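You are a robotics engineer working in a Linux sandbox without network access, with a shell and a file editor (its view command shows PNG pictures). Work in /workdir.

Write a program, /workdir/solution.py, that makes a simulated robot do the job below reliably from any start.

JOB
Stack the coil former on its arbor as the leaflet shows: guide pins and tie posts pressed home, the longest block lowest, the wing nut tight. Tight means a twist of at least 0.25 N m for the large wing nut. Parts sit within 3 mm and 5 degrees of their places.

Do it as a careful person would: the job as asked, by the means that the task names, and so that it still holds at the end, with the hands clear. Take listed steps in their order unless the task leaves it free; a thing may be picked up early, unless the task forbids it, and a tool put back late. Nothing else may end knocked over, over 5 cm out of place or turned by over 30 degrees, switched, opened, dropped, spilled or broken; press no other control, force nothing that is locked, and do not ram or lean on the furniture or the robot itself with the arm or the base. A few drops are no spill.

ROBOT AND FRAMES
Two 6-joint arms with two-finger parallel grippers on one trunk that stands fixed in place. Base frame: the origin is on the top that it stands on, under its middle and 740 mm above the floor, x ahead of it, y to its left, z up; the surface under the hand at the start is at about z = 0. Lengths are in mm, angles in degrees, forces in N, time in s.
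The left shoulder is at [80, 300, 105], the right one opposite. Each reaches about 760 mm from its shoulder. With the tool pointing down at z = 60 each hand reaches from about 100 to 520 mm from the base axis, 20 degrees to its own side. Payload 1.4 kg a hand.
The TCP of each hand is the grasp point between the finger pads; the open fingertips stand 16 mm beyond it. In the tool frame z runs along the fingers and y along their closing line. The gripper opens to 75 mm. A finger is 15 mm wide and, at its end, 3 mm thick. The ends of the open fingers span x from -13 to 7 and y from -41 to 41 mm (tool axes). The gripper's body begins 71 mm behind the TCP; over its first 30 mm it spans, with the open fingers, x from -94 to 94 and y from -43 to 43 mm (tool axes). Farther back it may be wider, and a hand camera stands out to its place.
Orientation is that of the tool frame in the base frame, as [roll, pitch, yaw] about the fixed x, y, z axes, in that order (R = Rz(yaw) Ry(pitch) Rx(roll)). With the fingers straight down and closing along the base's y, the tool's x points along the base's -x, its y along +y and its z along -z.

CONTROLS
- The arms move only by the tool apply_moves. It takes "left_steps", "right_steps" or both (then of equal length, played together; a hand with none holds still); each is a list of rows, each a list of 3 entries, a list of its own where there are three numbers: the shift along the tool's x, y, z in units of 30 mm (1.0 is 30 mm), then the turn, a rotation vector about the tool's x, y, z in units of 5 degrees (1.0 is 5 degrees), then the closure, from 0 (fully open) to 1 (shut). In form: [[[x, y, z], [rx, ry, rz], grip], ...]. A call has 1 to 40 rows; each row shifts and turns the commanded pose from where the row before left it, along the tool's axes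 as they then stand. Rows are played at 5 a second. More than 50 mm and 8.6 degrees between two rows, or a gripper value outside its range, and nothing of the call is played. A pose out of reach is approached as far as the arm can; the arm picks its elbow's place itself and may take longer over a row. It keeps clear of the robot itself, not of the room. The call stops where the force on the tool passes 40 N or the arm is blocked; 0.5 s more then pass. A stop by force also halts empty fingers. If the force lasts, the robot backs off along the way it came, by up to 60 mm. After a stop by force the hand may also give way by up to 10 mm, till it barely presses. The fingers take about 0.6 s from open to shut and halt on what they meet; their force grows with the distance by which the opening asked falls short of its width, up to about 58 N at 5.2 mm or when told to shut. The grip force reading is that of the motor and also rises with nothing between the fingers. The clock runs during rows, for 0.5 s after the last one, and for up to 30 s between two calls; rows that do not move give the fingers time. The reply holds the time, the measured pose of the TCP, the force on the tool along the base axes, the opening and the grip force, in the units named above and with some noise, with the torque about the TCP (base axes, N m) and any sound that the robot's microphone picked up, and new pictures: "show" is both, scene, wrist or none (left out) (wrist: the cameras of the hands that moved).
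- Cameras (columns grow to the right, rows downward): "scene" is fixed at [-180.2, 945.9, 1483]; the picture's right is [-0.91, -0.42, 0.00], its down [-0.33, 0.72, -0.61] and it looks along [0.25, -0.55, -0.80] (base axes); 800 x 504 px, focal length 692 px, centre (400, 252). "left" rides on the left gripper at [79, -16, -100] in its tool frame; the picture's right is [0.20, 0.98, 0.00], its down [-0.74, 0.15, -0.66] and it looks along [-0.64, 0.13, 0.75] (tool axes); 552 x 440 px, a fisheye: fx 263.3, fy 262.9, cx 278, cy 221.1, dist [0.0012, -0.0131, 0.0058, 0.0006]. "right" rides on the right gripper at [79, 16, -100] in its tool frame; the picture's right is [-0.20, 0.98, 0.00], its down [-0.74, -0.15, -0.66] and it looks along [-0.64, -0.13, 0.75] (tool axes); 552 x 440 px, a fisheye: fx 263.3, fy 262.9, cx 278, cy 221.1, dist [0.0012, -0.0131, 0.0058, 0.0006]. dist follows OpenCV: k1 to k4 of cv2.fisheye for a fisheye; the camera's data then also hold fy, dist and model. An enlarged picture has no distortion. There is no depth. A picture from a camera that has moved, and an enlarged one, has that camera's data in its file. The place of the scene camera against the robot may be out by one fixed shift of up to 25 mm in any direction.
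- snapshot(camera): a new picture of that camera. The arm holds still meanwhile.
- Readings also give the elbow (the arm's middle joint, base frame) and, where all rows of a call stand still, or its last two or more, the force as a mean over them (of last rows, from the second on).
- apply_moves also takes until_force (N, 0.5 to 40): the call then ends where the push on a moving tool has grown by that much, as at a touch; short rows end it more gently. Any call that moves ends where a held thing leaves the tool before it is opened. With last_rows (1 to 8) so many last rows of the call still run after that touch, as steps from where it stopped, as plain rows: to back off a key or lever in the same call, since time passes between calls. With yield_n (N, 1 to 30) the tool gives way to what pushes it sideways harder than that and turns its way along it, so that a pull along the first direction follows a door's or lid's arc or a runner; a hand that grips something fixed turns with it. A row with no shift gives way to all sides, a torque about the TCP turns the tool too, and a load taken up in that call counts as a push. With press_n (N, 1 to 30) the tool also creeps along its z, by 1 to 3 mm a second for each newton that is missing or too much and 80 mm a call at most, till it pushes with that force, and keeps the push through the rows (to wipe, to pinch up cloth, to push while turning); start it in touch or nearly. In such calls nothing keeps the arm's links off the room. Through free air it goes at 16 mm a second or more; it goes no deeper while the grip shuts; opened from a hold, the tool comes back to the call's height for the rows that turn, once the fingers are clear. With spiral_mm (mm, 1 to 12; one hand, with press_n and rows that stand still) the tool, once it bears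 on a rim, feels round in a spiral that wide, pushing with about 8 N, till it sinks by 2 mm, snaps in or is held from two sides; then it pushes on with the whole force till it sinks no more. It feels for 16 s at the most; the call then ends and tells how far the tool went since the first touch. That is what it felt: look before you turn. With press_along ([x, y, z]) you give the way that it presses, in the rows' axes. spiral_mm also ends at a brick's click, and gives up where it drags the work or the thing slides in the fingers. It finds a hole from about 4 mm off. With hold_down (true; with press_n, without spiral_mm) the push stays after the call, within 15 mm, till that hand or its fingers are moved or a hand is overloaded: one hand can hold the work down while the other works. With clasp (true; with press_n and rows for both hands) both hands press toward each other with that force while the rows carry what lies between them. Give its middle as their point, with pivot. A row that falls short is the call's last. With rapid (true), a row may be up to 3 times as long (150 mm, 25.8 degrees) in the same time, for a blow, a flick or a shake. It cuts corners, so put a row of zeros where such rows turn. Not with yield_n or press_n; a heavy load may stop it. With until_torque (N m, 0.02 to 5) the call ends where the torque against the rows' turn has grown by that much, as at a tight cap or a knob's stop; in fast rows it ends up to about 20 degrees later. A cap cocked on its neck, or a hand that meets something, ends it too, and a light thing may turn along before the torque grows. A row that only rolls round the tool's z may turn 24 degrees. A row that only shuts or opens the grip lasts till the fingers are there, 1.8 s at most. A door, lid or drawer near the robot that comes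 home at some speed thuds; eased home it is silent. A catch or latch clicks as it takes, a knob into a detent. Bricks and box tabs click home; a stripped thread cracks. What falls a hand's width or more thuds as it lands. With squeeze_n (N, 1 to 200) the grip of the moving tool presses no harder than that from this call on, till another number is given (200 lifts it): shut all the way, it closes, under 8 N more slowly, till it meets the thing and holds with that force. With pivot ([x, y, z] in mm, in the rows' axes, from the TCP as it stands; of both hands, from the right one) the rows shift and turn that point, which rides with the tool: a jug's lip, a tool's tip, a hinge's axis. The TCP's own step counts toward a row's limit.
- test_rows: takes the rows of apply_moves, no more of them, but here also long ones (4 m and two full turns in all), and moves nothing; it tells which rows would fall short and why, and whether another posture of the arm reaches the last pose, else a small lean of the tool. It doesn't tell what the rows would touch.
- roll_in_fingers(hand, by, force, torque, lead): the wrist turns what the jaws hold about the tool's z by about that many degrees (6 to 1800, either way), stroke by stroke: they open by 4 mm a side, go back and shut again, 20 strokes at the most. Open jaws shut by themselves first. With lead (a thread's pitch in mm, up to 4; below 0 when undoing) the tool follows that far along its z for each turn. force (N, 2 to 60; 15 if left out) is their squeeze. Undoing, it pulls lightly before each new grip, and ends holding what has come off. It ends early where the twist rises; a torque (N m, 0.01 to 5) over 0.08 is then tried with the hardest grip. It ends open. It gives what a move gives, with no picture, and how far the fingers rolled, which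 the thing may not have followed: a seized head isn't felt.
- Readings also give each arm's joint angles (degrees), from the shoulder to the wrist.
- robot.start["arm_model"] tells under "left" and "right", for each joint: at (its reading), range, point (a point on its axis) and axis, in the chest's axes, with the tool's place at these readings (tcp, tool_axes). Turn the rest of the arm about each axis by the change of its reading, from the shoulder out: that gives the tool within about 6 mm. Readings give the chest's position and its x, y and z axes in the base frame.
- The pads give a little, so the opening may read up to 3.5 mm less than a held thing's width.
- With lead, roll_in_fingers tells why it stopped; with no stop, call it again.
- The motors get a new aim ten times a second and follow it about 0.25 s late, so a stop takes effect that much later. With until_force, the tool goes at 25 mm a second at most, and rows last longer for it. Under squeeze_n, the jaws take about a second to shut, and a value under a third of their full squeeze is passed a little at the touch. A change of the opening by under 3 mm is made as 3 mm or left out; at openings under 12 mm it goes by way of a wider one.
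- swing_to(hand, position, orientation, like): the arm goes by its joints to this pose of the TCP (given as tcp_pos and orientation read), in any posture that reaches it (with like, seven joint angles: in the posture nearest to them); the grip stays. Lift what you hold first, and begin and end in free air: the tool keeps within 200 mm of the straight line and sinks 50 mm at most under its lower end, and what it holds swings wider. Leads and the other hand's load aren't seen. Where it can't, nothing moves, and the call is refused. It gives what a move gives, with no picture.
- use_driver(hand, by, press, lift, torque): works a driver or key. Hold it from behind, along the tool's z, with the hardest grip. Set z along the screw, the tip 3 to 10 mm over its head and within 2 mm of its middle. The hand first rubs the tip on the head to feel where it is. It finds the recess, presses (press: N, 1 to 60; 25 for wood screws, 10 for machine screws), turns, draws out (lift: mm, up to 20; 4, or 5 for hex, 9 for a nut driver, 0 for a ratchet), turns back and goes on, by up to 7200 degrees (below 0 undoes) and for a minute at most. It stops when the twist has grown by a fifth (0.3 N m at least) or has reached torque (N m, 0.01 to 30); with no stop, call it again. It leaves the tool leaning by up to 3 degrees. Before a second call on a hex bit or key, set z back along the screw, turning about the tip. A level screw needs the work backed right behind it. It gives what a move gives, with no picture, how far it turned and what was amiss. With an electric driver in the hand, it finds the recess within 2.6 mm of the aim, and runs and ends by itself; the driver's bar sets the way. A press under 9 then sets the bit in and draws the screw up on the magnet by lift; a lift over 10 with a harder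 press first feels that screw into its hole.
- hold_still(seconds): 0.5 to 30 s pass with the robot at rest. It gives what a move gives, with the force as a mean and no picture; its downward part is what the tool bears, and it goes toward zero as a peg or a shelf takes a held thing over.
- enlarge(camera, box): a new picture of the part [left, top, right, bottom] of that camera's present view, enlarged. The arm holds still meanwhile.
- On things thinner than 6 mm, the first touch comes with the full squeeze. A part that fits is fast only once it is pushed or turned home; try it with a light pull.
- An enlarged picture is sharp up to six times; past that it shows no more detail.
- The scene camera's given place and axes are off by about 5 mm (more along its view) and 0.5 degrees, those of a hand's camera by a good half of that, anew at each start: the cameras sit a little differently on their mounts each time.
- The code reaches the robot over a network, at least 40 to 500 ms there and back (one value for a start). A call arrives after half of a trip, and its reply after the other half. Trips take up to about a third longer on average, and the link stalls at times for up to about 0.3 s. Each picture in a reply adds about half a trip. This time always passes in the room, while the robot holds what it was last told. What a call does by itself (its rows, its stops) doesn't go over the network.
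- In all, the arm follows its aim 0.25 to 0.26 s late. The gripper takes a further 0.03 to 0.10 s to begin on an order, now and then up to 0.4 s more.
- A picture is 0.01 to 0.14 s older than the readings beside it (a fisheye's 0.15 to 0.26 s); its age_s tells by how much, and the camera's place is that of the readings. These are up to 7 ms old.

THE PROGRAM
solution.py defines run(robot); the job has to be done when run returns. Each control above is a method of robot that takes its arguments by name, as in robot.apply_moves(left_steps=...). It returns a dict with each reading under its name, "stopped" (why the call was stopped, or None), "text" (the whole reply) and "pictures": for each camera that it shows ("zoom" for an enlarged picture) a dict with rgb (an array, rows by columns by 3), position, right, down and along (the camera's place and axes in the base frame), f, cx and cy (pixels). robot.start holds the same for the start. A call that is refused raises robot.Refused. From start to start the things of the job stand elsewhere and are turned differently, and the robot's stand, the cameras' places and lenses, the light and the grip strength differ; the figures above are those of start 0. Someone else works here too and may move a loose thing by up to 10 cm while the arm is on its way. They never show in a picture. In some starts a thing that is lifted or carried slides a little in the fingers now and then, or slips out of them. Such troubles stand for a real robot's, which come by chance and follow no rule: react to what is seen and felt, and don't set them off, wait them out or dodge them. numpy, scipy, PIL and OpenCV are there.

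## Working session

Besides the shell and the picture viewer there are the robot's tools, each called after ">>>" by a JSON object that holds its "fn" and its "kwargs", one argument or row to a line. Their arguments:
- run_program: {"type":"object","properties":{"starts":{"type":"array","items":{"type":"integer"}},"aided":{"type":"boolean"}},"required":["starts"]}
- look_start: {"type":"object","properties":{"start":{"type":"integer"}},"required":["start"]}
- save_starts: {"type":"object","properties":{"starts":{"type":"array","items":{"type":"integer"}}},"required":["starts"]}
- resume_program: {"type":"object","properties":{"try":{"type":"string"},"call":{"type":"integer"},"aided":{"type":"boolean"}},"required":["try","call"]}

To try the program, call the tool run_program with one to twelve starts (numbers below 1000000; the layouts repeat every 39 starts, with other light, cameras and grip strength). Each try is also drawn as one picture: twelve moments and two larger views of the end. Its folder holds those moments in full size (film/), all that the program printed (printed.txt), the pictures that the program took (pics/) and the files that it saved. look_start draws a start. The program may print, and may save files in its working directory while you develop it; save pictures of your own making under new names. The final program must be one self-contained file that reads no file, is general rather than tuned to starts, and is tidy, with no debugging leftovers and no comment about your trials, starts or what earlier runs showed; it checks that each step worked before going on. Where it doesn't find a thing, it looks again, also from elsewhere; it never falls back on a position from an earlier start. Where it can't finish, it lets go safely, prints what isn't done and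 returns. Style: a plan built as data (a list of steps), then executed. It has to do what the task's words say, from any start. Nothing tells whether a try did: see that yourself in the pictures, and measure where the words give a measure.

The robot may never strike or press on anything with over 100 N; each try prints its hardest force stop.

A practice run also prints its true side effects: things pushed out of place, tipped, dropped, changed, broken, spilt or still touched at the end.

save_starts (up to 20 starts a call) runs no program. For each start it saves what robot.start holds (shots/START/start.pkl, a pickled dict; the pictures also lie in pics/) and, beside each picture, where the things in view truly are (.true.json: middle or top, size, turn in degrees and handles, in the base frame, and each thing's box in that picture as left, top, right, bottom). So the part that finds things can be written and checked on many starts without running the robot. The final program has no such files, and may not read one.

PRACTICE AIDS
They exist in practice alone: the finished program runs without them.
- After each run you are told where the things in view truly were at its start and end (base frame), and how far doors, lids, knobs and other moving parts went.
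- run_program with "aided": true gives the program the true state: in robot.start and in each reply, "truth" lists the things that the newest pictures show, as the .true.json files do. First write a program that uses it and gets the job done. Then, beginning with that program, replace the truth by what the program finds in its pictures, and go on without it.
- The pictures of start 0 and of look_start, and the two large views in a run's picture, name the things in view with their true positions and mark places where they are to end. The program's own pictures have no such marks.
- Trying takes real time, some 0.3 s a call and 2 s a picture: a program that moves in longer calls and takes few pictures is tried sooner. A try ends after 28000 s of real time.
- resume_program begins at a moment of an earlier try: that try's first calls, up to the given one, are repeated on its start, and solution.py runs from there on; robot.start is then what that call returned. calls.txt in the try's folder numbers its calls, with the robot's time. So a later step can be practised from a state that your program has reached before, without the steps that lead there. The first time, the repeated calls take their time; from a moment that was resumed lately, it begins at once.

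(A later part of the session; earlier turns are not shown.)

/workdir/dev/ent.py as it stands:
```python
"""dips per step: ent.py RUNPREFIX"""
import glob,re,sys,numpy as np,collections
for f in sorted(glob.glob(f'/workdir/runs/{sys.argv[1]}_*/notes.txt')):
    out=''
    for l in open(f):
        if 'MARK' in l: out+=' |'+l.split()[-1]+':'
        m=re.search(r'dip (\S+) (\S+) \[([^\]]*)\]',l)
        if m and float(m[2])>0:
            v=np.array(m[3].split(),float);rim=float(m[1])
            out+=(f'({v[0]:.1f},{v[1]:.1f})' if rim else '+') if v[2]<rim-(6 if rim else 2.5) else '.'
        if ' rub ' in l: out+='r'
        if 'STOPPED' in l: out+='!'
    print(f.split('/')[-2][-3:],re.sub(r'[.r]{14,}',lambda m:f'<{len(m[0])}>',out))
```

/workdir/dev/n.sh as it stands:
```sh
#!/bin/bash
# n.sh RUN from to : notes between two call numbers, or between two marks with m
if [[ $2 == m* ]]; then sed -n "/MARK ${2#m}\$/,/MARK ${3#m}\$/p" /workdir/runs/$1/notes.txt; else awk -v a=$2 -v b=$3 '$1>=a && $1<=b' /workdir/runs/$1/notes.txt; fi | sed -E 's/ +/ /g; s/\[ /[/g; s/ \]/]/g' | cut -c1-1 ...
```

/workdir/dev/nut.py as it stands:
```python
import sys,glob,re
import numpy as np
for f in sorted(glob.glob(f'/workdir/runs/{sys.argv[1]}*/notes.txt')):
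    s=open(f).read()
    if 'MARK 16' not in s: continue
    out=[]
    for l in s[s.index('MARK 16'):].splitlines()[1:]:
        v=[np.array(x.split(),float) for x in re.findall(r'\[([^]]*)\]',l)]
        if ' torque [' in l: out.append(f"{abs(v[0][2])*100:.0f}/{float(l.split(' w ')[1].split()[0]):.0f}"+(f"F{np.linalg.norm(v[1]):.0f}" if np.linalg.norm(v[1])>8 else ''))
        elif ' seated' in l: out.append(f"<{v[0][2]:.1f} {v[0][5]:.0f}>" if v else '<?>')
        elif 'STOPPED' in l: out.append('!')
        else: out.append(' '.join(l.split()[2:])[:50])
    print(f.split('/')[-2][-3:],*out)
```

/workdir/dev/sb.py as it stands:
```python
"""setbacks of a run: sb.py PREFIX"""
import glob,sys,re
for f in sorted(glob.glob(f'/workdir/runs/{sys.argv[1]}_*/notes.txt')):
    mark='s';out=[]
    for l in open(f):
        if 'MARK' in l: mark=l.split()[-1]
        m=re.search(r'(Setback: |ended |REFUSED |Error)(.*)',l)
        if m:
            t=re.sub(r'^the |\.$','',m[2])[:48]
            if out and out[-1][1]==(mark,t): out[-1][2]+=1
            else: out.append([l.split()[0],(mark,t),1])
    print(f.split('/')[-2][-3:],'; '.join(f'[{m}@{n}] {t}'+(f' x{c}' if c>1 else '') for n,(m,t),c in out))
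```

>>> {"fn": "run_program", "kwargs": {
  "starts": [250,258,271,246,251,267,268,270,241,237,244,248]
}}

```text
start 250: the program ran to its end; ended at 2164 s after 630 calls; force stops 0; side effects: none; picture: runs/029_start250/film.png
truly, at the start (base frame, mm): cheek plate middle [345.0, 313.0, 17.0], turned -4.0 degrees; red former block middle [529.0, -426.0, 6.0], turned 85.0 degrees; cheek plate middle [339.0, 226.0, 17.0], turned -4.0 degrees; yellow former block middle [324.0, -331.0, 6.0], turned 141.0 degrees; cheek plate middle [333.0, 138.0, 17.0], turned -4.0 degrees; green former block middle [367.0, -480.0, 6.0], turned -113.0 degrees; cheek plate middle [484.0, 304.0, 17.0], turned -4.0 degrees; blue former block middle [213.0, -201.0, 6.0], turned 58.0 degrees; cheek plate middle [478.0, 217.0, 17.0], turned -4.0 degrees; white former block middle [325.0, -219.0, 6.0], turned -29.0 degrees; cheek plate middle [473.0, 129.0, 17.0], turned -4.0 degrees; guide pin middle [407.0, -207.0, 59.0], turned -89.0 degrees; guide pin middle [457.0, -206.0, 59.0], turned -89.0 degrees; brass tie post middle [438.0, -45.0, 7.0], turned -78.0 degrees; brass tie post middle [570.0, -236.0, 7.0], turned 180.0 degrees; large wing nut middle [213.0, 136.0, 11.0], turned 42.0 degrees
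truly, at the end (base frame, mm): cheek plate middle [345.0, 313.0, 17.0], turned -4.0 degrees; red former block middle [529.0, -426.0, 6.0], turned 85.0 degrees; cheek plate middle [385.0, -35.0, 51.0], turned -92.0 degrees; yellow former block middle [324.0, -331.0, 6.0], turned 141.0 degrees; cheek plate middle [333.0, 138.0, 17.0], turned -4.0 degrees; green former block middle [367.0, -480.0, 6.0], turned -113.0 degrees; cheek plate middle [484.0, 304.0, 17.0], turned -4.0 degrees; blue former block middle [385.0, -35.0, 59.0], turned 88.0 degrees; cheek plate middle [478.0, 217.0, 17.0], turned -4.0 degrees; white former block middle [385.0, -35.0, 71.0], turned 89.0 degrees; cheek plate middle [473.0, 129.0, 17.0], turned -4.0 degrees; guide pin middle [384.0, -55.0, 92.0], turned -76.0 degrees; guide pin middle [385.0, -15.0, 92.0], turned -151.0 degrees; brass tie post middle [432.0, -49.0, 6.0], turned 179.0 degrees; brass tie post middle [383.0, -105.0, 58.0], turned 169.0 degrees; large wing nut middle [213.0, 136.0, 11.0], turned 42.0 degrees
629 2141s Stopped: the tie post was given up. Not done: press_in tie post, stack wing nut, screw_down wing nut. | setbacks 12 | wall 2643 cpu 785

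start 258: the program ran to its end; ended at 1684 s after 574 calls; force stops 0; side effects: none; picture: runs/029_start258/film.png
truly, at the start (base frame, mm): cheek plate middle [306.0, 558.0, 17.0], turned 4.0 degrees; red former block middle [518.0, -144.0, 6.0], turned 73.0 degrees; cheek plate middle [313.0, 471.0, 17.0], turned 4.0 degrees; yellow former block middle [421.0, -283.0, 6.0], turned 163.0 degrees; cheek plate middle [320.0, 384.0, 17.0], turned 4.0 degrees; green former block middle [131.0, 51.0, 6.0], turned 27.0 degrees; cheek plate middle [445.0, 569.0, 17.0], turned 4.0 degrees; blue former block middle [212.0, -70.0, 6.0], turned -19.0 degrees; cheek plate middle [452.0, 482.0, 17.0], turned 4.0 degrees; white former block middle [389.0, -185.0, 6.0], turned -169.0 degrees; guide pin middle [399.0, -28.0, 59.0], turned -103.0 degrees; guide pin middle [448.0, -39.0, 59.0], turned -103.0 degrees; brass tie post middle [335.0, 159.0, 7.0], turned 123.0 degrees; brass tie post middle [141.0, 385.0, 7.0], turned 15.0 degrees; large wing nut middle [295.0, -85.0, 11.0], turned -76.0 degrees; ribbed plate rest middle [382.0, 476.0, 7.0], turned -86.0 degrees
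truly, at the end (base frame, mm): cheek plate middle [306.0, 558.0, 17.0], turned 4.0 degrees; red former block middle [518.0, -144.0, 6.0], turned 73.0 degrees; cheek plate middle [313.0, 471.0, 17.0], turned 4.0 degrees; yellow former block middle [421.0, -283.0, 6.0], turned 163.0 degrees; cheek plate middle [385.0, 165.0, 51.0], turned -93.0 degrees; cheek plate middle [445.0, 569.0, 17.0], turned 4.0 degrees; blue former block middle [385.0, 165.0, 59.0], turned -93.0 degrees; cheek plate middle [452.0, 482.0, 17.0], turned 4.0 degrees; white former block middle [385.0, 165.0, 71.0], turned -93.0 degrees; cheek plate middle [459.0, 394.0, 17.0], turned 4.0 degrees; guide pin middle [384.0, 145.0, 92.0], turned -33.0 degrees; guide pin middle [386.0, 185.0, 92.0], turned -66.0 degrees; brass tie post middle [389.0, 235.0, 58.0], turned -153.0 degrees; brass tie post middle [381.0, 95.0, 58.0], turned 130.0 degrees; large wing nut middle [385.0, 165.0, 156.0], turned -26.0 degrees; former arbor middle [385.0, 165.0, 86.0], turned -93.0 degrees
571 1676s The coil former is stacked and its nut is tight. | setbacks 15 | wall 2683 cpu 568

start 271: the program ran to its end; ended at 983 s after 411 calls; force stops 0; side effects: none; picture: runs/029_start271/film.png
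truly, at the start (base frame, mm): cheek plate middle [337.0, 347.0, 17.0], turned -12.0 degrees; red former block middle [419.0, -360.0, 6.0], turned -96.0 degrees; cheek plate middle [319.0, 261.0, 17.0], turned -12.0 degrees; yellow former block middle [319.0, -333.0, 6.0], turned -133.0 degrees; cheek plate middle [300.0, 176.0, 17.0], turned -12.0 degrees; green former block middle [542.0, -387.0, 6.0], turned -70.0 degrees; cheek plate middle [474.0, 317.0, 17.0], turned -12.0 degrees; blue former block middle [72.0, -165.0, 6.0], turned -178.0 degrees; cheek plate middle [455.0, 232.0, 17.0], turned -12.0 degrees; white former block middle [185.0, -110.0, 6.0], turned -110.0 degrees; cheek plate middle [437.0, 146.0, 17.0], turned -12.0 degrees; guide pin middle [331.0, -239.0, 59.0], turned -78.0 degrees; guide pin middle [380.0, -229.0, 59.0], turned -78.0 degrees; brass tie post middle [445.0, -10.0, 7.0], turned -42.0 degrees; brass tie post middle [128.0, -41.0, 7.0], turned -179.0 degrees; large wing nut middle [517.0, -115.0, 11.0], turned -32.0 degrees
truly, at the end (base frame, mm): cheek plate middle [337.0, 347.0, 17.0], turned -12.0 degrees; red former block middle [419.0, -360.0, 6.0], turned -96.0 degrees; cheek plate middle [385.0, -35.0, 51.0], turned -93.0 degrees; yellow former block middle [319.0, -333.0, 6.0], turned -133.0 degrees; cheek plate middle [300.0, 176.0, 17.0], turned -12.0 degrees; green former block middle [542.0, -387.0, 6.0], turned -70.0 degrees; cheek plate middle [474.0, 317.0, 17.0], turned -12.0 degrees; blue former block middle [385.0, -35.0, 59.0], turned -93.0 degrees; cheek plate middle [456.0, 232.0, 17.0], turned -12.0 degrees; white former block middle [385.0, -35.0, 71.0], turned -93.0 degrees; cheek plate middle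 [437.0, 146.0, 17.0], turned -12.0 degrees; guide pin middle [384.0, -55.0, 92.0], turned -78.0 degrees; guide pin middle [386.0, -15.0, 92.0], turned -169.0 degrees; brass tie post middle [389.0, 35.0, 58.0], turned 52.0 degrees; brass tie post middle [381.0, -105.0, 58.0], turned 169.0 degrees; large wing nut middle [385.0, -35.0, 156.0], turned 163.0 degrees
410 979s The coil former is stacked and its nut is tight. | setbacks 3 | wall 2120 cpu 211

start 246: the program ran to its end; ended at 1033 s after 405 calls; force stops 0; side effects: none; picture: runs/029_start246/film.png
truly, at the start (base frame, mm): cheek plate middle [261.0, 375.0, 17.0], turned 12.0 degrees; red former block middle [420.0, -423.0, 6.0], turned 166.0 degrees; cheek plate middle [279.0, 289.0, 17.0], turned 12.0 degrees; yellow former block middle [472.0, -293.0, 6.0], turned 81.0 degrees; cheek plate middle [297.0, 203.0, 17.0], turned 12.0 degrees; green former block middle [455.0, -127.0, 6.0], turned 128.0 degrees; cheek plate middle [398.0, 404.0, 17.0], turned 12.0 degrees; blue former block middle [210.0, -171.0, 6.0], turned 130.0 degrees; cheek plate middle [416.0, 318.0, 17.0], turned 12.0 degrees; white former block middle [317.0, -232.0, 6.0], turned 153.0 degrees; cheek plate middle [434.0, 232.0, 17.0], turned 12.0 degrees; guide pin middle [318.0, -155.0, 59.0], turned -67.0 degrees; guide pin middle [364.0, -135.0, 59.0], turned -67.0 degrees; brass tie post middle [329.0, 65.0, 6.0], turned -138.0 degrees; brass tie post middle [219.0, -8.0, 7.0], turned -92.0 degrees; large wing nut middle [468.0, 92.0, 11.0], turned -37.0 degrees
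truly, at the end (base frame, mm): cheek plate middle [261.0, 375.0, 17.0], turned 12.0 degrees; red former block middle [420.0, -423.0, 6.0], turned 166.0 degrees; cheek plate middle [279.0, 289.0, 17.0], turned 12.0 degrees; yellow former block middle [472.0, -293.0, 6.0], turned 81.0 degrees; cheek plate middle [385.0, 15.0, 51.0], turned -93.0 degrees; green former block middle [455.0, -127.0, 6.0], turned 128.0 degrees; cheek plate middle [398.0, 404.0, 17.0], turned 12.0 degrees; blue former block middle [385.0, 15.0, 59.0], turned -93.0 degrees; cheek plate middle [416.0, 318.0, 17.0], turned 12.0 degrees; white former block middle [385.0, 15.0, 71.0], turned -93.0 degrees; cheek plate middle [434.0, 232.0, 17.0], turned 12.0 degrees; guide pin middle [384.0, -5.0, 92.0], turned 3.0 degrees; guide pin middle [386.0, 35.0, 92.0], turned -51.0 degrees; brass tie post middle [389.0, 85.0, 58.0], turned 78.0 degrees; brass tie post middle [381.0, -55.0, 58.0], turned -169.0 degrees; large wing nut middle [385.0, 15.0, 156.0], turned -4.0 degrees
404 1030s The coil former is stacked and its nut is tight. | setbacks 2 | wall 2273 cpu 171

start 251: the program ran to its end; ended at 829 s after 360 calls; force stops 0; side effects: none; picture: runs/029_start251/film.png
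truly, at the start (base frame, mm): cheek plate middle [364.0, 351.0, 17.0], turned -1.0 degrees; red former block middle [483.0, -78.0, 6.0], turned 5.0 degrees; cheek plate middle [362.0, 263.0, 17.0], turned -1.0 degrees; yellow former block middle [530.0, -286.0, 6.0], turned 20.0 degrees; cheek plate middle [360.0, 176.0, 17.0], turned -1.0 degrees; green former block middle [387.0, -208.0, 6.0], turned 67.0 degrees; cheek plate middle [504.0, 348.0, 17.0], turned -1.0 degrees; blue former block middle [166.0, -182.0, 6.0], turned 104.0 degrees; cheek plate middle [502.0, 260.0, 17.0], turned -1.0 degrees; white former block middle [281.0, -264.0, 6.0], turned -114.0 degrees; cheek plate middle [500.0, 172.0, 17.0], turned -1.0 degrees; guide pin middle [453.0, -175.0, 59.0], turned -85.0 degrees; guide pin middle [503.0, -171.0, 59.0], turned -85.0 degrees; brass tie post middle [259.0, 67.0, 7.0], turned -47.0 degrees; brass tie post middle [236.0, 208.0, 7.0], turned -159.0 degrees; large wing nut middle [188.0, 26.0, 11.0], turned 145.0 degrees
truly, at the end (base frame, mm): cheek plate middle [365.0, 351.0, 17.0], turned -1.0 degrees; red former block middle [483.0, -78.0, 6.0], turned 5.0 degrees; cheek plate middle [385.0, 15.0, 51.0], turned -93.0 degrees; yellow former block middle [530.0, -286.0, 6.0], turned 20.0 degrees; cheek plate middle [360.0, 176.0, 17.0], turned -1.0 degrees; green former block middle [387.0, -208.0, 6.0], turned 67.0 degrees; cheek plate middle [504.0, 348.0, 17.0], turned -1.0 degrees; blue former block middle [385.0, 15.0, 59.0], turned 87.0 degrees; cheek plate middle [502.0, 260.0, 17.0], turned -1.0 degrees; white former block middle [385.0, 15.0, 71.0], turned -93.0 degrees; cheek plate middle [500.0, 172.0, 17.0], turned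 -1.0 degrees; guide pin middle [384.0, -5.0, 92.0], turned -48.0 degrees; guide pin middle [386.0, 35.0, 92.0], turned -123.0 degrees; brass tie post middle [388.0, 85.0, 58.0], turned 133.0 degrees; brass tie post middle [381.0, -55.0, 58.0], turned 149.0 degrees; large wing nut middle [385.0, 15.0, 156.0], turned -47.0 degrees
359 825s The coil former is stacked and its nut is tight. | setbacks 1 | wall 1767 cpu 127

start 267: the program ran to its end; ended at 918 s after 404 calls; force stops 0; side effects: none; picture: runs/029_start267/film.png
truly, at the start (base frame, mm): cheek plate middle [306.0, 442.0, 17.0], turned -14.0 degrees; red former block middle [451.0, -409.0, 6.0], turned 107.0 degrees; cheek plate middle [284.0, 357.0, 17.0], turned -14.0 degrees; yellow former block middle [326.0, -108.0, 6.0], turned -127.0 degrees; cheek plate middle [263.0, 272.0, 17.0], turned -14.0 degrees; green former block middle [522.0, -183.0, 6.0], turned -30.0 degrees; cheek plate middle [441.0, 408.0, 17.0], turned -14.0 degrees; blue former block middle [90.0, -137.0, 6.0], turned 69.0 degrees; cheek plate middle [420.0, 322.0, 17.0], turned -14.0 degrees; white former block middle [411.0, -259.0, 6.0], turned -151.0 degrees; cheek plate middle [399.0, 237.0, 17.0], turned -14.0 degrees; guide pin middle [434.0, -86.0, 59.0], turned -96.0 degrees; guide pin middle [483.0, -91.0, 59.0], turned -96.0 degrees; brass tie post middle [274.0, 147.0, 7.0], turned 154.0 degrees; brass tie post middle [237.0, -281.0, 7.0], turned -161.0 degrees; large wing nut middle [457.0, 35.0, 11.0], turned -111.0 degrees
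truly, at the end (base frame, mm): cheek plate middle [385.0, 65.0, 51.0], turned -93.0 degrees; red former block middle [451.0, -409.0, 6.0], turned 107.0 degrees; cheek plate middle [284.0, 357.0, 17.0], turned -14.0 degrees; yellow former block middle [326.0, -108.0, 6.0], turned -127.0 degrees; cheek plate middle [263.0, 272.0, 17.0], turned -14.0 degrees; green former block middle [522.0, -183.0, 6.0], turned -30.0 degrees; cheek plate middle [441.0, 408.0, 17.0], turned -14.0 degrees; blue former block middle [385.0, 65.0, 59.0], turned 87.0 degrees; cheek plate middle [420.0, 322.0, 17.0], turned -14.0 degrees; white former block middle [385.0, 65.0, 71.0], turned -93.0 degrees; cheek plate middle [399.0, 237.0, 17.0], turned -14.0 degrees; guide pin middle [384.0, 45.0, 92.0], turned -63.0 degrees; guide pin middle [386.0, 85.0, 92.0], turned -154.0 degrees; brass tie post middle [389.0, 135.0, 58.0], turned 79.0 degrees; brass tie post middle [381.0, -5.0, 58.0], turned -105.0 degrees; large wing nut middle [385.0, 65.0, 156.0], turned -33.0 degrees
403 915s The coil former is stacked and its nut is tight. | setbacks 3 | wall 1835 cpu 133

start 268: the program ran to its end; ended at 871 s after 371 calls; force stops 0; side effects: none; picture: runs/029_start268/film.png
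truly, at the start (base frame, mm): cheek plate middle [340.0, 383.0, 17.0], turned -24.0 degrees; red former block middle [574.0, -348.0, 6.0], turned 178.0 degrees; cheek plate middle [304.0, 303.0, 17.0], turned -24.0 degrees; yellow former block middle [479.0, -79.0, 6.0], turned -63.0 degrees; cheek plate middle [268.0, 223.0, 17.0], turned -24.0 degrees; green former block middle [473.0, -173.0, 6.0], turned -172.0 degrees; cheek plate middle [468.0, 325.0, 17.0], turned -24.0 degrees; blue former block middle [214.0, -262.0, 6.0], turned -20.0 degrees; cheek plate middle [431.0, 245.0, 17.0], turned -24.0 degrees; white former block middle [349.0, -382.0, 6.0], turned 92.0 degrees; cheek plate middle [395.0, 165.0, 17.0], turned -24.0 degrees; guide pin middle [360.0, -267.0, 59.0], turned -69.0 degrees; guide pin middle [407.0, -246.0, 59.0], turned -61.0 degrees; brass tie post middle [311.0, -188.0, 7.0], turned 114.0 degrees; brass tie post middle [511.0, 64.0, 7.0], turned 37.0 degrees; large wing nut middle [273.0, 60.0, 11.0], turned 71.0 degrees
truly, at the end (base frame, mm): cheek plate middle [340.0, 383.0, 17.0], turned -24.0 degrees; red former block middle [574.0, -348.0, 6.0], turned 178.0 degrees; cheek plate middle [385.0, -35.0, 51.0], turned -93.0 degrees; yellow former block middle [479.0, -79.0, 6.0], turned -63.0 degrees; cheek plate middle [268.0, 223.0, 17.0], turned -24.0 degrees; green former block middle [473.0, -173.0, 6.0], turned -172.0 degrees; cheek plate middle [468.0, 325.0, 17.0], turned -24.0 degrees; blue former block middle [385.0, -35.0, 59.0], turned -93.0 degrees; cheek plate middle [431.0, 245.0, 17.0], turned -24.0 degrees; white former block middle [385.0, -35.0, 71.0], turned -93.0 degrees; cheek plate middle [395.0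, 165.0, 17.0], turned -24.0 degrees; guide pin middle [384.0, -55.0, 92.0], turned -77.0 degrees; guide pin middle [386.0, -15.0, 92.0], turned -127.0 degrees; brass tie post middle [381.0, -105.0, 58.0], turned -95.0 degrees; brass tie post middle [389.0, 35.0, 58.0], turned 96.0 degrees; large wing nut middle [385.0, -35.0, 156.0], turned -3.0 degrees
370 867s The coil former is stacked and its nut is tight. | setbacks 2 | wall 1943 cpu 131

start 270: the program ran to its end; ended at 784 s after 358 calls; force stops 0; side effects: none; picture: runs/029_start270/film.png
truly, at the start (base frame, mm): cheek plate middle [225.0, 266.0, 17.0], turned 32.0 degrees; red former block middle [525.0, -311.0, 6.0], turned -149.0 degrees; cheek plate middle [272.0, 192.0, 17.0], turned 32.0 degrees; yellow former block middle [179.0, -144.0, 6.0], turned 4.0 degrees; cheek plate middle [319.0, 118.0, 17.0], turned 32.0 degrees; green former block middle [384.0, -491.0, 6.0], turned 151.0 degrees; cheek plate middle [343.0, 341.0, 17.0], turned 32.0 degrees; blue former block middle [213.0, -247.0, 6.0], turned 94.0 degrees; cheek plate middle [390.0, 267.0, 17.0], turned 32.0 degrees; white former block middle [458.0, -40.0, 6.0], turned 92.0 degrees; cheek plate middle [437.0, 193.0, 17.0], turned 32.0 degrees; guide pin middle [348.0, -240.0, 59.0], turned -63.0 degrees; guide pin middle [393.0, -217.0, 59.0], turned -63.0 degrees; brass tie post middle [471.0, -202.0, 7.0], turned -34.0 degrees; brass tie post middle [421.0, -372.0, 7.0], turned -22.0 degrees; large wing nut middle [246.0, -20.0, 11.0], turned -128.0 degrees
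truly, at the end (base frame, mm): cheek plate middle [225.0, 266.0, 17.0], turned 32.0 degrees; red former block middle [525.0, -311.0, 6.0], turned -149.0 degrees; cheek plate middle [385.0, -85.0, 51.0], turned -93.0 degrees; yellow former block middle [179.0, -144.0, 6.0], turned 4.0 degrees; cheek plate middle [319.0, 118.0, 17.0], turned 32.0 degrees; green former block middle [384.0, -491.0, 6.0], turned 151.0 degrees; cheek plate middle [343.0, 341.0, 17.0], turned 32.0 degrees; blue former block middle [385.0, -85.0, 59.0], turned 87.0 degrees; cheek plate middle [390.0, 267.0, 17.0], turned 32.0 degrees; white former block middle [385.0, -85.0, 71.0], turned 87.0 degrees; cheek plate middle [437.0, 193.0, 17.0], turned 32.0 degrees; guide pin middle [384.0, -105.0, 92.0], turned -63.0 degrees; guide pin middle [386.0, -65.0, 92.0], turned -138.0 degrees; brass tie post middle [389.0, -15.0, 58.0], turned 177.0 degrees; brass tie post middle [381.0, -155.0, 58.0], turned -101.0 degrees; large wing nut middle [385.0, -85.0, 156.0], turned -160.0 degrees
357 781s The coil former is stacked and its nut is tight. | setbacks 2 | wall 1607 cpu 124

start 241: the program ran to its end; ended at 949 s after 410 calls; force stops 0; side effects: none; picture: runs/029_start241/film.png
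truly, at the start (base frame, mm): cheek plate middle [223.0, 259.0, 17.0], turned 10.0 degrees; red former block middle [496.0, -431.0, 6.0], turned 107.0 degrees; cheek plate middle [239.0, 173.0, 17.0], turned 10.0 degrees; yellow former block middle [176.0, -229.0, 6.0], turned 130.0 degrees; cheek plate middle [255.0, 87.0, 17.0], turned 10.0 degrees; green former block middle [151.0, -376.0, 6.0], turned -37.0 degrees; cheek plate middle [361.0, 285.0, 17.0], turned 10.0 degrees; blue former block middle [236.0, -527.0, 6.0], turned 39.0 degrees; cheek plate middle [377.0, 198.0, 17.0], turned 10.0 degrees; white former block middle [350.0, -438.0, 6.0], turned -43.0 degrees; cheek plate middle [392.0, 112.0, 17.0], turned 10.0 degrees; guide pin middle [433.0, -220.0, 59.0], turned -113.0 degrees; guide pin middle [478.0, -240.0, 59.0], turned -113.0 degrees; brass tie post middle [363.0, -306.0, 7.0], turned 180.0 degrees; brass tie post middle [231.0, -20.0, 7.0], turned 25.0 degrees; large wing nut middle [471.0, -145.0, 11.0], turned -38.0 degrees
truly, at the end (base frame, mm): cheek plate middle [223.0, 259.0, 17.0], turned 10.0 degrees; red former block middle [496.0, -431.0, 6.0], turned 107.0 degrees; cheek plate middle [239.0, 173.0, 17.0], turned 10.0 degrees; yellow former block middle [176.0, -229.0, 6.0], turned 130.0 degrees; cheek plate middle [385.0, -85.0, 51.0], turned -94.0 degrees; green former block middle [151.0, -376.0, 6.0], turned -37.0 degrees; cheek plate middle [361.0, 285.0, 17.0], turned 10.0 degrees; blue former block middle [385.0, -85.0, 59.0], turned -92.0 degrees; cheek plate middle [377.0, 198.0, 17.0], turned 10.0 degrees; white former block middle [385.0, -85.0, 71.0], turned 88.0 degrees; cheek plate middle [392.0, 112.0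, 17.0], turned 10.0 degrees; guide pin middle [384.0, -105.0, 92.0], turned -49.0 degrees; guide pin middle [386.0, -65.0, 92.0], turned -142.0 degrees; brass tie post middle [389.0, -15.0, 58.0], turned 64.0 degrees; brass tie post middle [381.0, -155.0, 58.0], turned -94.0 degrees; large wing nut middle [385.0, -85.0, 156.0], turned 162.0 degrees
409 945s The coil former is stacked and its nut is tight. | setbacks 0 | wall 1944 cpu 121

start 237: the program ran to its end; ended at 860 s after 383 calls; force stops 0; side effects: none; picture: runs/029_start237/film.png
truly, at the start (base frame, mm): cheek plate middle [245.0, 207.0, 17.0], turned 13.0 degrees; red former block middle [448.0, -602.0, 6.0], turned 96.0 degrees; cheek plate middle [265.0, 122.0, 17.0], turned 13.0 degrees; yellow former block middle [488.0, -194.0, 6.0], turned -28.0 degrees; cheek plate middle [285.0, 36.0, 17.0], turned 13.0 degrees; cheek plate middle [381.0, 239.0, 17.0], turned 13.0 degrees; blue former block middle [334.0, -429.0, 6.0], turned -142.0 degrees; cheek plate middle [401.0, 154.0, 17.0], turned 13.0 degrees; white former block middle [293.0, -288.0, 6.0], turned -121.0 degrees; cheek plate middle [421.0, 69.0, 17.0], turned 13.0 degrees; guide pin middle [445.0, -298.0, 59.0], turned -91.0 degrees; guide pin middle [495.0, -299.0, 59.0], turned -91.0 degrees; brass tie post middle [235.0, -48.0, 7.0], turned 168.0 degrees; brass tie post middle [509.0, -360.0, 7.0], turned -160.0 degrees; large wing nut middle [209.0, -366.0, 11.0], turned -91.0 degrees; pin block middle [472.0, -298.0, 15.0], turned -91.0 degrees
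truly, at the end (base frame, mm): cheek plate middle [245.0, 207.0, 17.0], turned 13.0 degrees; red former block middle [448.0, -602.0, 6.0], turned 96.0 degrees; cheek plate middle [265.0, 122.0, 17.0], turned 13.0 degrees; yellow former block middle [488.0, -194.0, 6.0], turned -28.0 degrees; cheek plate middle [385.0, -135.0, 51.0], turned 87.0 degrees; green former block middle [599.0, -527.0, 6.0], turned 117.0 degrees; cheek plate middle [381.0, 239.0, 17.0], turned 13.0 degrees; blue former block middle [385.0, -135.0, 59.0], turned -94.0 degrees; cheek plate middle [401.0, 154.0, 17.0], turned 13.0 degrees; white former block middle [385.0, -135.0, 71.0], turned -93.0 degrees; cheek plate middle [421.0, 69.0, 17.0], turned 13.0 degrees; guide pin middle [384.0, -155.0, 93.0], turned -78.0 degrees; guide pin middle [386.0, -115.0, 92.0], turned -168.0 degrees; brass tie post middle [381.0, -205.0, 58.0], turned 18.0 degrees; brass tie post middle [389.0, -65.0, 58.0], turned 84.0 degrees; large wing nut middle [385.0, -135.0, 156.0], turned 147.0 degrees
382 857s The coil former is stacked and its nut is tight. | setbacks 1 | wall 1713 cpu 112

start 244: the program ran to its end; ended at 1152 s after 470 calls; force stops 0; side effects: cf nut is still touched; picture: runs/029_start244/film.png
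truly, at the start (base frame, mm): cheek plate middle [340.0, 479.0, 17.0], turned -24.0 degrees; red former block middle [586.0, -325.0, 6.0], turned 129.0 degrees; cheek plate middle [304.0, 399.0, 17.0], turned -24.0 degrees; yellow former block middle [289.0, 139.0, 6.0], turned -132.0 degrees; cheek plate middle [268.0, 319.0, 17.0], turned -24.0 degrees; green former block middle [449.0, -123.0, 6.0], turned 28.0 degrees; cheek plate middle [468.0, 422.0, 17.0], turned -24.0 degrees; blue former block middle [265.0, -300.0, 6.0], turned 85.0 degrees; cheek plate middle [432.0, 342.0, 17.0], turned -24.0 degrees; white former block middle [256.0, -194.0, 6.0], turned 42.0 degrees; cheek plate middle [396.0, 262.0, 17.0], turned -24.0 degrees; guide pin middle [305.0, -112.0, 59.0], turned -90.0 degrees; guide pin middle [355.0, -111.0, 59.0], turned -90.0 degrees; brass tie post middle [321.0, -8.0, 7.0], turned -122.0 degrees; brass tie post middle [212.0, -330.0, 7.0], turned 84.0 degrees; large wing nut middle [482.0, 12.0, 11.0], turned 13.0 degrees
truly, at the end (base frame, mm): cheek plate middle [340.0, 479.0, 17.0], turned -24.0 degrees; red former block middle [586.0, -325.0, 6.0], turned 129.0 degrees; cheek plate middle [385.0, 64.0, 51.0], turned -90.0 degrees; yellow former block middle [289.0, 139.0, 6.0], turned -132.0 degrees; cheek plate middle [268.0, 319.0, 17.0], turned -24.0 degrees; green former block middle [449.0, -123.0, 6.0], turned 28.0 degrees; cheek plate middle [468.0, 422.0, 17.0], turned -24.0 degrees; blue former block middle [385.0, 64.0, 59.0], turned 90.0 degrees; cheek plate middle [432.0, 342.0, 17.0], turned -24.0 degrees; white former block middle [385.0, 65.0, 71.0], turned 90.0 degrees; cheek plate middle [396.0, 262.0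, 17.0], turned -24.0 degrees; guide pin middle [385.0, 45.0, 92.0], turned 26.0 degrees; guide pin middle [385.0, 85.0, 92.0], turned -75.0 degrees; brass tie post middle [385.0, 135.0, 58.0], turned -172.0 degrees; brass tie post middle [385.0, -5.0, 58.0], turned -74.0 degrees; large wing nut middle [385.0, 65.0, 157.0], turned -78.0 degrees
470 1152s TIME UP | setbacks 3 | wall 2701 cpu 177

start 248: the program ran to its end; ended at 929 s after 402 calls; force stops 0; side effects: none; picture: runs/029_start248/film.png
truly, at the start (base frame, mm): cheek plate middle [328.0, 450.0, 17.0], turned 8.0 degrees; red former block middle [538.0, -234.0, 6.0], turned -38.0 degrees; cheek plate middle [340.0, 363.0, 17.0], turned 8.0 degrees; yellow former block middle [451.0, -374.0, 6.0], turned -83.0 degrees; cheek plate middle [353.0, 276.0, 17.0], turned 8.0 degrees; green former block middle [444.0, -145.0, 6.0], turned -102.0 degrees; cheek plate middle [466.0, 470.0, 17.0], turned 8.0 degrees; blue former block middle [164.0, -236.0, 6.0], turned -52.0 degrees; cheek plate middle [479.0, 383.0, 17.0], turned 8.0 degrees; white former block middle [195.0, 47.0, 6.0], turned -110.0 degrees; cheek plate middle [491.0, 296.0, 17.0], turned 8.0 degrees; guide pin middle [314.0, -158.0, 59.0], turned -68.0 degrees; guide pin middle [360.0, -138.0, 59.0], turned -68.0 degrees; brass tie post middle [480.0, -32.0, 7.0], turned 63.0 degrees; brass tie post middle [290.0, 184.0, 7.0], turned -53.0 degrees; large wing nut middle [248.0, 124.0, 11.0], turned -169.0 degrees
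truly, at the end (base frame, mm): cheek plate middle [328.0, 450.0, 17.0], turned 8.0 degrees; red former block middle [538.0, -234.0, 6.0], turned -38.0 degrees; cheek plate middle [340.0, 363.0, 17.0], turned 8.0 degrees; yellow former block middle [451.0, -374.0, 6.0], turned -83.0 degrees; cheek plate middle [385.0, 65.0, 51.0], turned -93.0 degrees; green former block middle [444.0, -145.0, 6.0], turned -102.0 degrees; cheek plate middle [466.0, 470.0, 17.0], turned 8.0 degrees; blue former block middle [385.0, 65.0, 59.0], turned 87.0 degrees; cheek plate middle [479.0, 383.0, 17.0], turned 8.0 degrees; white former block middle [385.0, 65.0, 71.0], turned -93.0 degrees; cheek plate middle [491.0, 296.0, 17.0], turned 8.0 degrees; guide pin middle [384.0, 45.0, 92.0], turned -62.0 degrees; guide pin middle [386.0, 85.0, 92.0], turned -122.0 degrees; brass tie post middle [389.0, 135.0, 58.0], turned 161.0 degrees; brass tie post middle [381.0, -5.0, 58.0], turned -143.0 degrees; large wing nut middle [385.0, 65.0, 156.0], turned -30.0 degrees
401 926s The coil former is stacked and its nut is tight. | setbacks 0 | wall 1914 cpu 119
```

```bash
cd /workdir && export OMP_NUM_THREADS=1
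python3 dev/sb.py 029; python3 dev/ent.py 029
```

```text
237 [13@182] tie post is no longer where it was
241 
244 [0@100] guide pin does not go into its hole; [1@120] guide pin lies otherwise than it did; [16@470] nut does not get tight on the stack
246 [1@101] guide pin lies otherwise than it did; [3@154] blue block is no longer where it was
248 
250 [14@217] tie post is no longer where it was x2; [14@253] no tie post lies within reach x10
251 [13@174] tie post is no longer where it was
258 [13@219] fingers did not close well on the tie post; [13@243] left arm was stopped: out of reach; [13@253] left arm was stopped: stopped in row 8 (left han; [13@258] tie post is no longer where it was; [13@271] left arm was stopped: out of reach; [14@291] no tie post lies within reach; [14@317] part does not lie where it can be gripped; [14@347] right arm was stopped: out of reach x4; [14@359] tie post is no longer where it was; [14@373] fingers did not close well on the tie post; [14@415] tie post is no longer where it was; [14@422] tie post lies otherwise than it did
267 [1@116] guide pin lies otherwise than it did; [3@172] blue block lies otherwise than it did; [16@326] left arm was stopped: stopped in row 3 (left han
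268 [4@156] white block is no longer where it was; [16@318] right arm was stopped: stopped in row 1 (right h
270 [16@266] wing nut does not show on the arbor x2
271 [3@169] right arm was stopped: out of reach; [3@172] right arm did not get where it was sent; [3@178] right arm was stopped: out of reach
237  |0:.. |1:. |c: |2:..(-2.5,-1.6)(0.2,0.4) |3:..(-0.6,-1.2)(-0.5,-0.8) |4:(-0.2,0.2)(-0.5,0.2) |13:. |14:.r |15:(-1.2,0.4) |16:!
241  |0:.+r+r |1:. |c: |2:(-0.7,0.1)(-0.2,-0.4) |3:(-0.3,-0.0)(0.0,0.0) |4:....r(1.2,0.2) |13:.r |14:. |15:(-0.3,0.0) |16:!
244  |0:..r..r..r.r |1:.r |c: |2:(-0.6,-0.2)(0.2,0.5) |3:..(0.2,-0.5)(-0.1,0.1) |4:(-0.0,-0.2)(-0.0,0.4) |13:..r |14:.r |15:.(-0.2,3.5) |16:
246  |0:++r.+r |1:. |c: |2:(0.2,-0.9)(0.4,-1.4) |3:.(0.4,0.7)(0.3,0.7) |4:.(0.4,0.5)(0.1,-0.2) |13:..r |14:. |15:(-2.0,-1.2) |16:!!!!
248  |0:+.r.+ |1:..r |c: |2:(1.0,-0.4)(0.7,-0.3) |3:(0.1,-0.3)(0.1,-0.7) |4:...(-0.8,-0.9)(-0.1,-0.3) |13:..r |14:.+ |15:(-1.1,-0.8) |16:!!
250  |0:.r |1:.r |c: |2:(-0.4,-1.0)(-0.9,-1.5) |3:(0.1,-0.2)(1.2,-0.4) |4:(-0.6,0.5)(-0.2,-0.1) |13:.r |14:
251  |0:.+ |1:.r |c: |2:(-0.1,0.9)(-0.1,0.4) |3:(-0.5,-0.4)(0.2,0.2) |4:...(0.1,-0.7)(0.2,-0.2) |13:. |14:+ |15:(0.3,1.0) |16:!!
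258  |0:.. |1:. |c: |2:(-0.1,0.2)(-0.2,-1.2) |3:(-0.5,-0.0)(-0.2,0.2) |4:(-0.2,-0.0)(-0.5,0.0) |13:!.r |14:+ |15:(-0.2,-0.1) |16:!
267  |0:.+r. |1:. |c: |2:(-0.8,0.8)(0.0,1.0) |3:(0.1,0.6)(-1.0,1.4) |4:(0.2,0.1)(-0.5,0.6) |13:+ |14:+ |15:(0.5,-0.2) |16:!!!!
268  |0:..r |1:. |c: |2:(0.3,0.2)(0.1,1.1) |3:(0.1,-0.1)(-0.0,0.0) |4:(-0.3,-0.6)(0.0,-0.6) |13:+ |14:..r |15:....r |16:!!!
270  |0:+r |1:.. |c: |2:(-0.2,-0.4)(-0.5,-0.9) |3:(0.0,-0.1)(0.1,0.4) |4:(-0.1,0.2)(-0.2,0.3) |13:. |14:. |15:(0.5,0.2) |16:!!
271  |0:.r |1:.r |c: |2:.(-0.4,0.1)(-0.5,-0.3) |3:(0.6,0.0)(-0.3,0.6) |4:..(0.3,-0.9)(0.2,0.5) |13:+ |14:..r |15:.(0.3,-0.7) |16:!!!
```

```bash
cd /workdir && export OMP_NUM_THREADS=1 && python3 dev/nut.py 029 | cut -c1-900; dev/n.sh 029_start244 400 470 | cut -c1-150
```

```text
237 <97.6 62> 4/49 8/18 7/48 <96.8 -23> 7/19 5/49 5/18 <96.2 68> 4/49 4/18 9/48 <95.5 -25> 4/19 5/49 5/18 <94.1 67> 4/49 4/18 7/48 <93.4 -25> 6/19 5/49 6/18 <92.3 67> 5/49 7/18 10/48 <91.0 -22> 7/18 <90.4 66> 2/49 <90.2 -9> 22/18 30/18 32/18 34/18 40/18 42/18 44/18 <92.6 60> ! 8/48 67/48 The coil former is stacked and its nut is tight.
241 <98.5 78> 5/49 9/19 8/48 <95.5 -24> 9/19 7/49 7/18 <96.2 66> 7/49 6/19 8/48 <95.2 -21> 9/19 7/49 4/18 <94.1 62> 8/49 6/19 6/48 <93.0 -24> 7/19 4/49 3/18 <91.8 61> 9/49 7/19 8/48 <90.7 -23> 5/19 <89.2 81> 5/49 <90.0 -16> 25/19 23/19 15/18 <89.9 -96> ! 4/49 35/49 35/49 37/49 66/49 The coil former is stacked and its nut is tight.
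244 <98.7 -54> 7/18 12/18 7/49 <98.2 -76> 6/19 8/49 5/19 <97.2 26> 9/49 5/19 5/49 <96.1 -72> 4/19 10/49 6/19 <94.6 27> 7/49 5/19 5/48 <93.7 -55> 4/18 9/18 5/48 <92.5 -57> 8/18 3/18 7/48 <91.9 -59> 10/18 5/18 <91.8 32> 9/31 <91.3 -31> 3/49 <91.3 -81> 8/19 <90.0 52> 5/19 <91.0 59> 6/19 <90.9 61> 8/19 <91.0 59> 9/19 <91.0 61> 8/19 <90.9 64> 8/19 <91.0 65> 7/19 <91.0 60> 7/19 <91.0 65> 8/19 <91.0 64> 10/19 <90.9 63> 10/19 <91.1 62> 8/19 <90.9 65> 7/19 <91.0 65> 7/19 Setback: the nut does not get tight on the stack. TIME UP
246 <99.6 87> 7/19 7/49 9/18 <98.6 19> 5/49 9/19 6/49 <97.5 -86> 9/19 8/49 11/19 <96.4 32> ! 1/18 5/18 8/18 5/18 <95.2 -2> 7/49 4/19 7/48 <95.6 -64> 6/18 7/48 6/18 <94.6 39> 6/19 5/48 6/19 <92.7 26> 4/49 9/19 8/49 <92.3 -77> 0/19 8/48 5/19 <90.7 33> ! 0/18 6/18 8/18 8/18 <90.7 61> 8/19 <90.5 18> 16/49 <91.0 -78> ! 1/19 40/19 37/19 37/19 38/19 33/19 27/19 22/18 13/18 <91.2 85> ! 2/18 66/18 The coil former is stacked and its nut is tight.
248 <98.9 62> 10/19 6/49 4/18 <98.1 -2> 5/49 7/18 6/48 <97.0 -91> 10/19 7/49 10/18 <96.2 -3> 6/49 9/18 4/48 <94.2 88> 9/19 4/49 10/18 <93.1 -9> 8/49 10/18 8/48 <92.2 85> 10/19 5/49 6/18 <90.8 -9> 6/49 <90.6 -81> 5/18 <90.2 1> 8/49 <89.8 -80> ! 5/18 25/18 26/18 34/18 37/18 33/18 40/18 34/19 31/19 24/19 15/18 <89.9 60> ! 1/18 51/18 101/18 The coil former is stacked and its nut is tight.
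251 <98.1 47> 8/18 8/49 6/18 <97.2 -8> 10/49 9/18 8/48 <96.3 -91> 8/18 10/49 13/18 <95.4 -7> 8/49 9/18 7/48 <94.2 -89> 5/18 6/49 6/18 <93.1 -8> 9/49 5/18 6/48 <92.1 87> 7/18 5/49 6/18 <90.8 -9> 7/49 <90.6 -80> 11/18 <90.1 3> 4/49 <89.9 -79> ! 3/18 33/18 37/18 39/18 40/18 38/18 34/18 25/18 22/18 18/18 <89.8 43> ! 23/18 100/18 The coil former is stacked and its nut is tight.
258 <99.9 67> 7/19 7/49 7/18 <99.0 15> 3/49 5/18 4/48 <98.7 -75> 5/19 6/49 9/18 <96.9 12> 7/49 3/18 6/48 <96.4 -75> 5/19 3/49 7/18 <93.7 11> 5/49 10/18 5/48 <92.4 -73> 5/19 7/48 6/18 <92.3 9> 6/49 6/18 8/31 <90.7 92> ! 1/17 32/17 49/17 75/18 The coil former is stacked and its nut is tight.
267 <97.9 62> 4/19 7/49 2/18 <97.2 8> 7/49 7/18 7/48 <95.7 -77> 6/19 6/49 4/18 <95.3 9> 8/49 6/18 6/48 ! Setback: the left arm was stopped: stopped in row  <93.8 42> ! 9/18 9/18 10/18 9/18 <93.8 42> 8/48 5/18 9/49 <90.7 -63> 7/19 7/49 11/17 <89.9 0> 6/49 <89.6 -65> 9/18 <90.7 17> 9/49 <89.5 -67> 8/18 <89.9 14> 7/49 <89.6 -69> ! 3/18 36/18 32/19 26/19 17/19 <89.7 66> ! 6/18 38/18 45/18 105/18 The coil former is stacked and its nut is tight.
268 <98.1 -85> 5/49 7/18 4/48 <96.3 -14> 2/19 7/49 8/18 <96.2 78> 6/49 4/19 2/48 <95.3 -13> 5/19 6/49 10/18 <91.8 68> 4/49 10/19 9/47 ! Setback: the right arm was stopped: stopped in row <92.9 -68> 2/48 9/17 ! 8/17 4/17 7/17 10/17 <93.3 65> 4/49 7/19 3/48 <92.0 -15> 8/19 <90.6 94> 6/49 <89.4 -5> 7/18 <90.0 -76> ! 1/49 34/49 38/49 35/49 64/49 The coil former is stacked and its nut is tight.
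270 <99.2 -65> 6/19 9/49 4/18 <99.9 68> 7/49 6/19 8/48 <99.9 68> Setback: the wing nut does not show on the arbor. <99.3 -21> 5/19 5/49 4/17 <98.5 60> 8/49 5/18 7/47 <98.5 60> Setback: the wing nut does not show on the arbor. <96.8 -30> 7/19 6/49 6/18 <96.6 62> 6/49 5/18 7/2 <91.5 79> 7/49 9/18 11/2 <90.0 -97> 7/49 ! 14/18 18/18 33/18 40/19 34/19 26/19 24/18 16/18 <89.7 -67> ! 5/18 46/18 63/18 The coil former is stacked and its nut is tight.
271 <99.1 79> 2/49 4/18 5/48 <97.9 -13> 6/19 10/49 5/18 <95.2 74> 7/49 4/18 4/48 <95.2 -12> 7/19 8/49 3/18 <94.2 72> 4/49 7/18 ! 5/17 10/17 7/17 2/17 <93.1 -42> 6/19 6/49 4/18 <91.9 72> 8/49 6/18 6/48 <90.6 -12> 5/19 <90.6 -85> 6/49 <90.0 11> ! 5/18 34/18 38/18 35/18 50/18 47/18 44/18 36/18 36/18 34/19 26/19 <89.7 76> ! 19/49 97/49 The coil former is stacked and its nut is tight.
402 970s seated 0.68 [0.4 -0.8 90. 0.7 0.1 51.7]
404 978s torque [0.14 0.06 0.05] yaw 11.6 w 18.6 F [-0. 0. -0.]
407 982s seated 0.68 [0.2 -0.4 91. 1. 0.4 59.]
409 991s torque [-0.05 0.08 0.06] yaw 11.6 w 18.6 F [-2. 2. -0.]
412 995s seated 0.65 [-0. -0.1 90.9 0.6 0.1 61.4]
414 1004s torque [0.09 0.14 0.08] yaw 11.3 w 18.6 F [-1. 0. -0.]
417 1008s seated 0.64 [0.1 -0.1 91. 0.8 0.3 59.3]
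419 1016s torque [-0.15 -0.11 0.09] yaw 11.3 w 18.6 F [-2. 2. 0.]
422 1020s seated 0.72 [0.2 -0.3 91. 0.8 0.3 61.4]
424 1029s torque [-0.02 -0.07 0.08] yaw 11.2 w 18.6 F [-2. 1. 1.]
427 1033s seated 0.71 [0.2 -0.3 90.9 0.6 0.2 63.8]
429 1043s torque [0.05 -0.03 0.08] yaw 11.5 w 18.6 F [-2. 1. 0.]
432 1047s seated 0.66 [0.1 -0.2 91. 0.7 0.3 64.7]
434 1057s torque [-0.02 -0.02 0.07] yaw 11.6 w 18.6 F [-2. 2. 1.]
437 1062s seated 0.74 [0.1 -0.2 91. 1. 0.2 59.8]
439 1071s torque [0.14 0.04 0.07] yaw 11.3 w 18.6 F [-2. 2. 1.]
442 1074s seated 0.68 [0.1 -0.2 91. 0.7 0.2 65.]
444 1084s torque [0.03 -0.02 0.08] yaw 11.3 w 18.6 F [-1. 2. 1.]
447 1087s seated 0.69 [0.2 -0.4 91. 0.6 0.3 64.]
449 1097s torque [0.07 0.07 0.1] yaw 11.3 w 18.6 F [-2. 1. 1.]
452 1101s seated 0.65 [0.1 -0.2 90.9 0.8 0.3 63.1]
454 1110s torque [0.08 0.08 0.1] yaw 11.6 w 18.6 F [-1. 2. -1.]
457 1114s seated 0.69 [0.1 -0.3 91.1 0.7 0.4 62.1]
459 1124s torque [-0.02 0.04 0.08] yaw 11.5 w 18.6 F [-1. 1. -0.]
462 1128s seated 0.66 [0.1 -0.1 90.9 1. 0.2 65.]
464 1138s torque [0.14 0.13 0.07] yaw 11.8 w 18.6 F [-1. 1. -0.]
467 1142s seated 0.71 [0.1 -0.2 91. 0.7 0.2 65.1]
469 1151s torque [-0.06 -0.05 0.07] yaw 11.7 w 18.6 F [-2. 3. 0.]
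470 1152s Setback: the nut does not get tight on the stack.
470 1152s TIME UP
```

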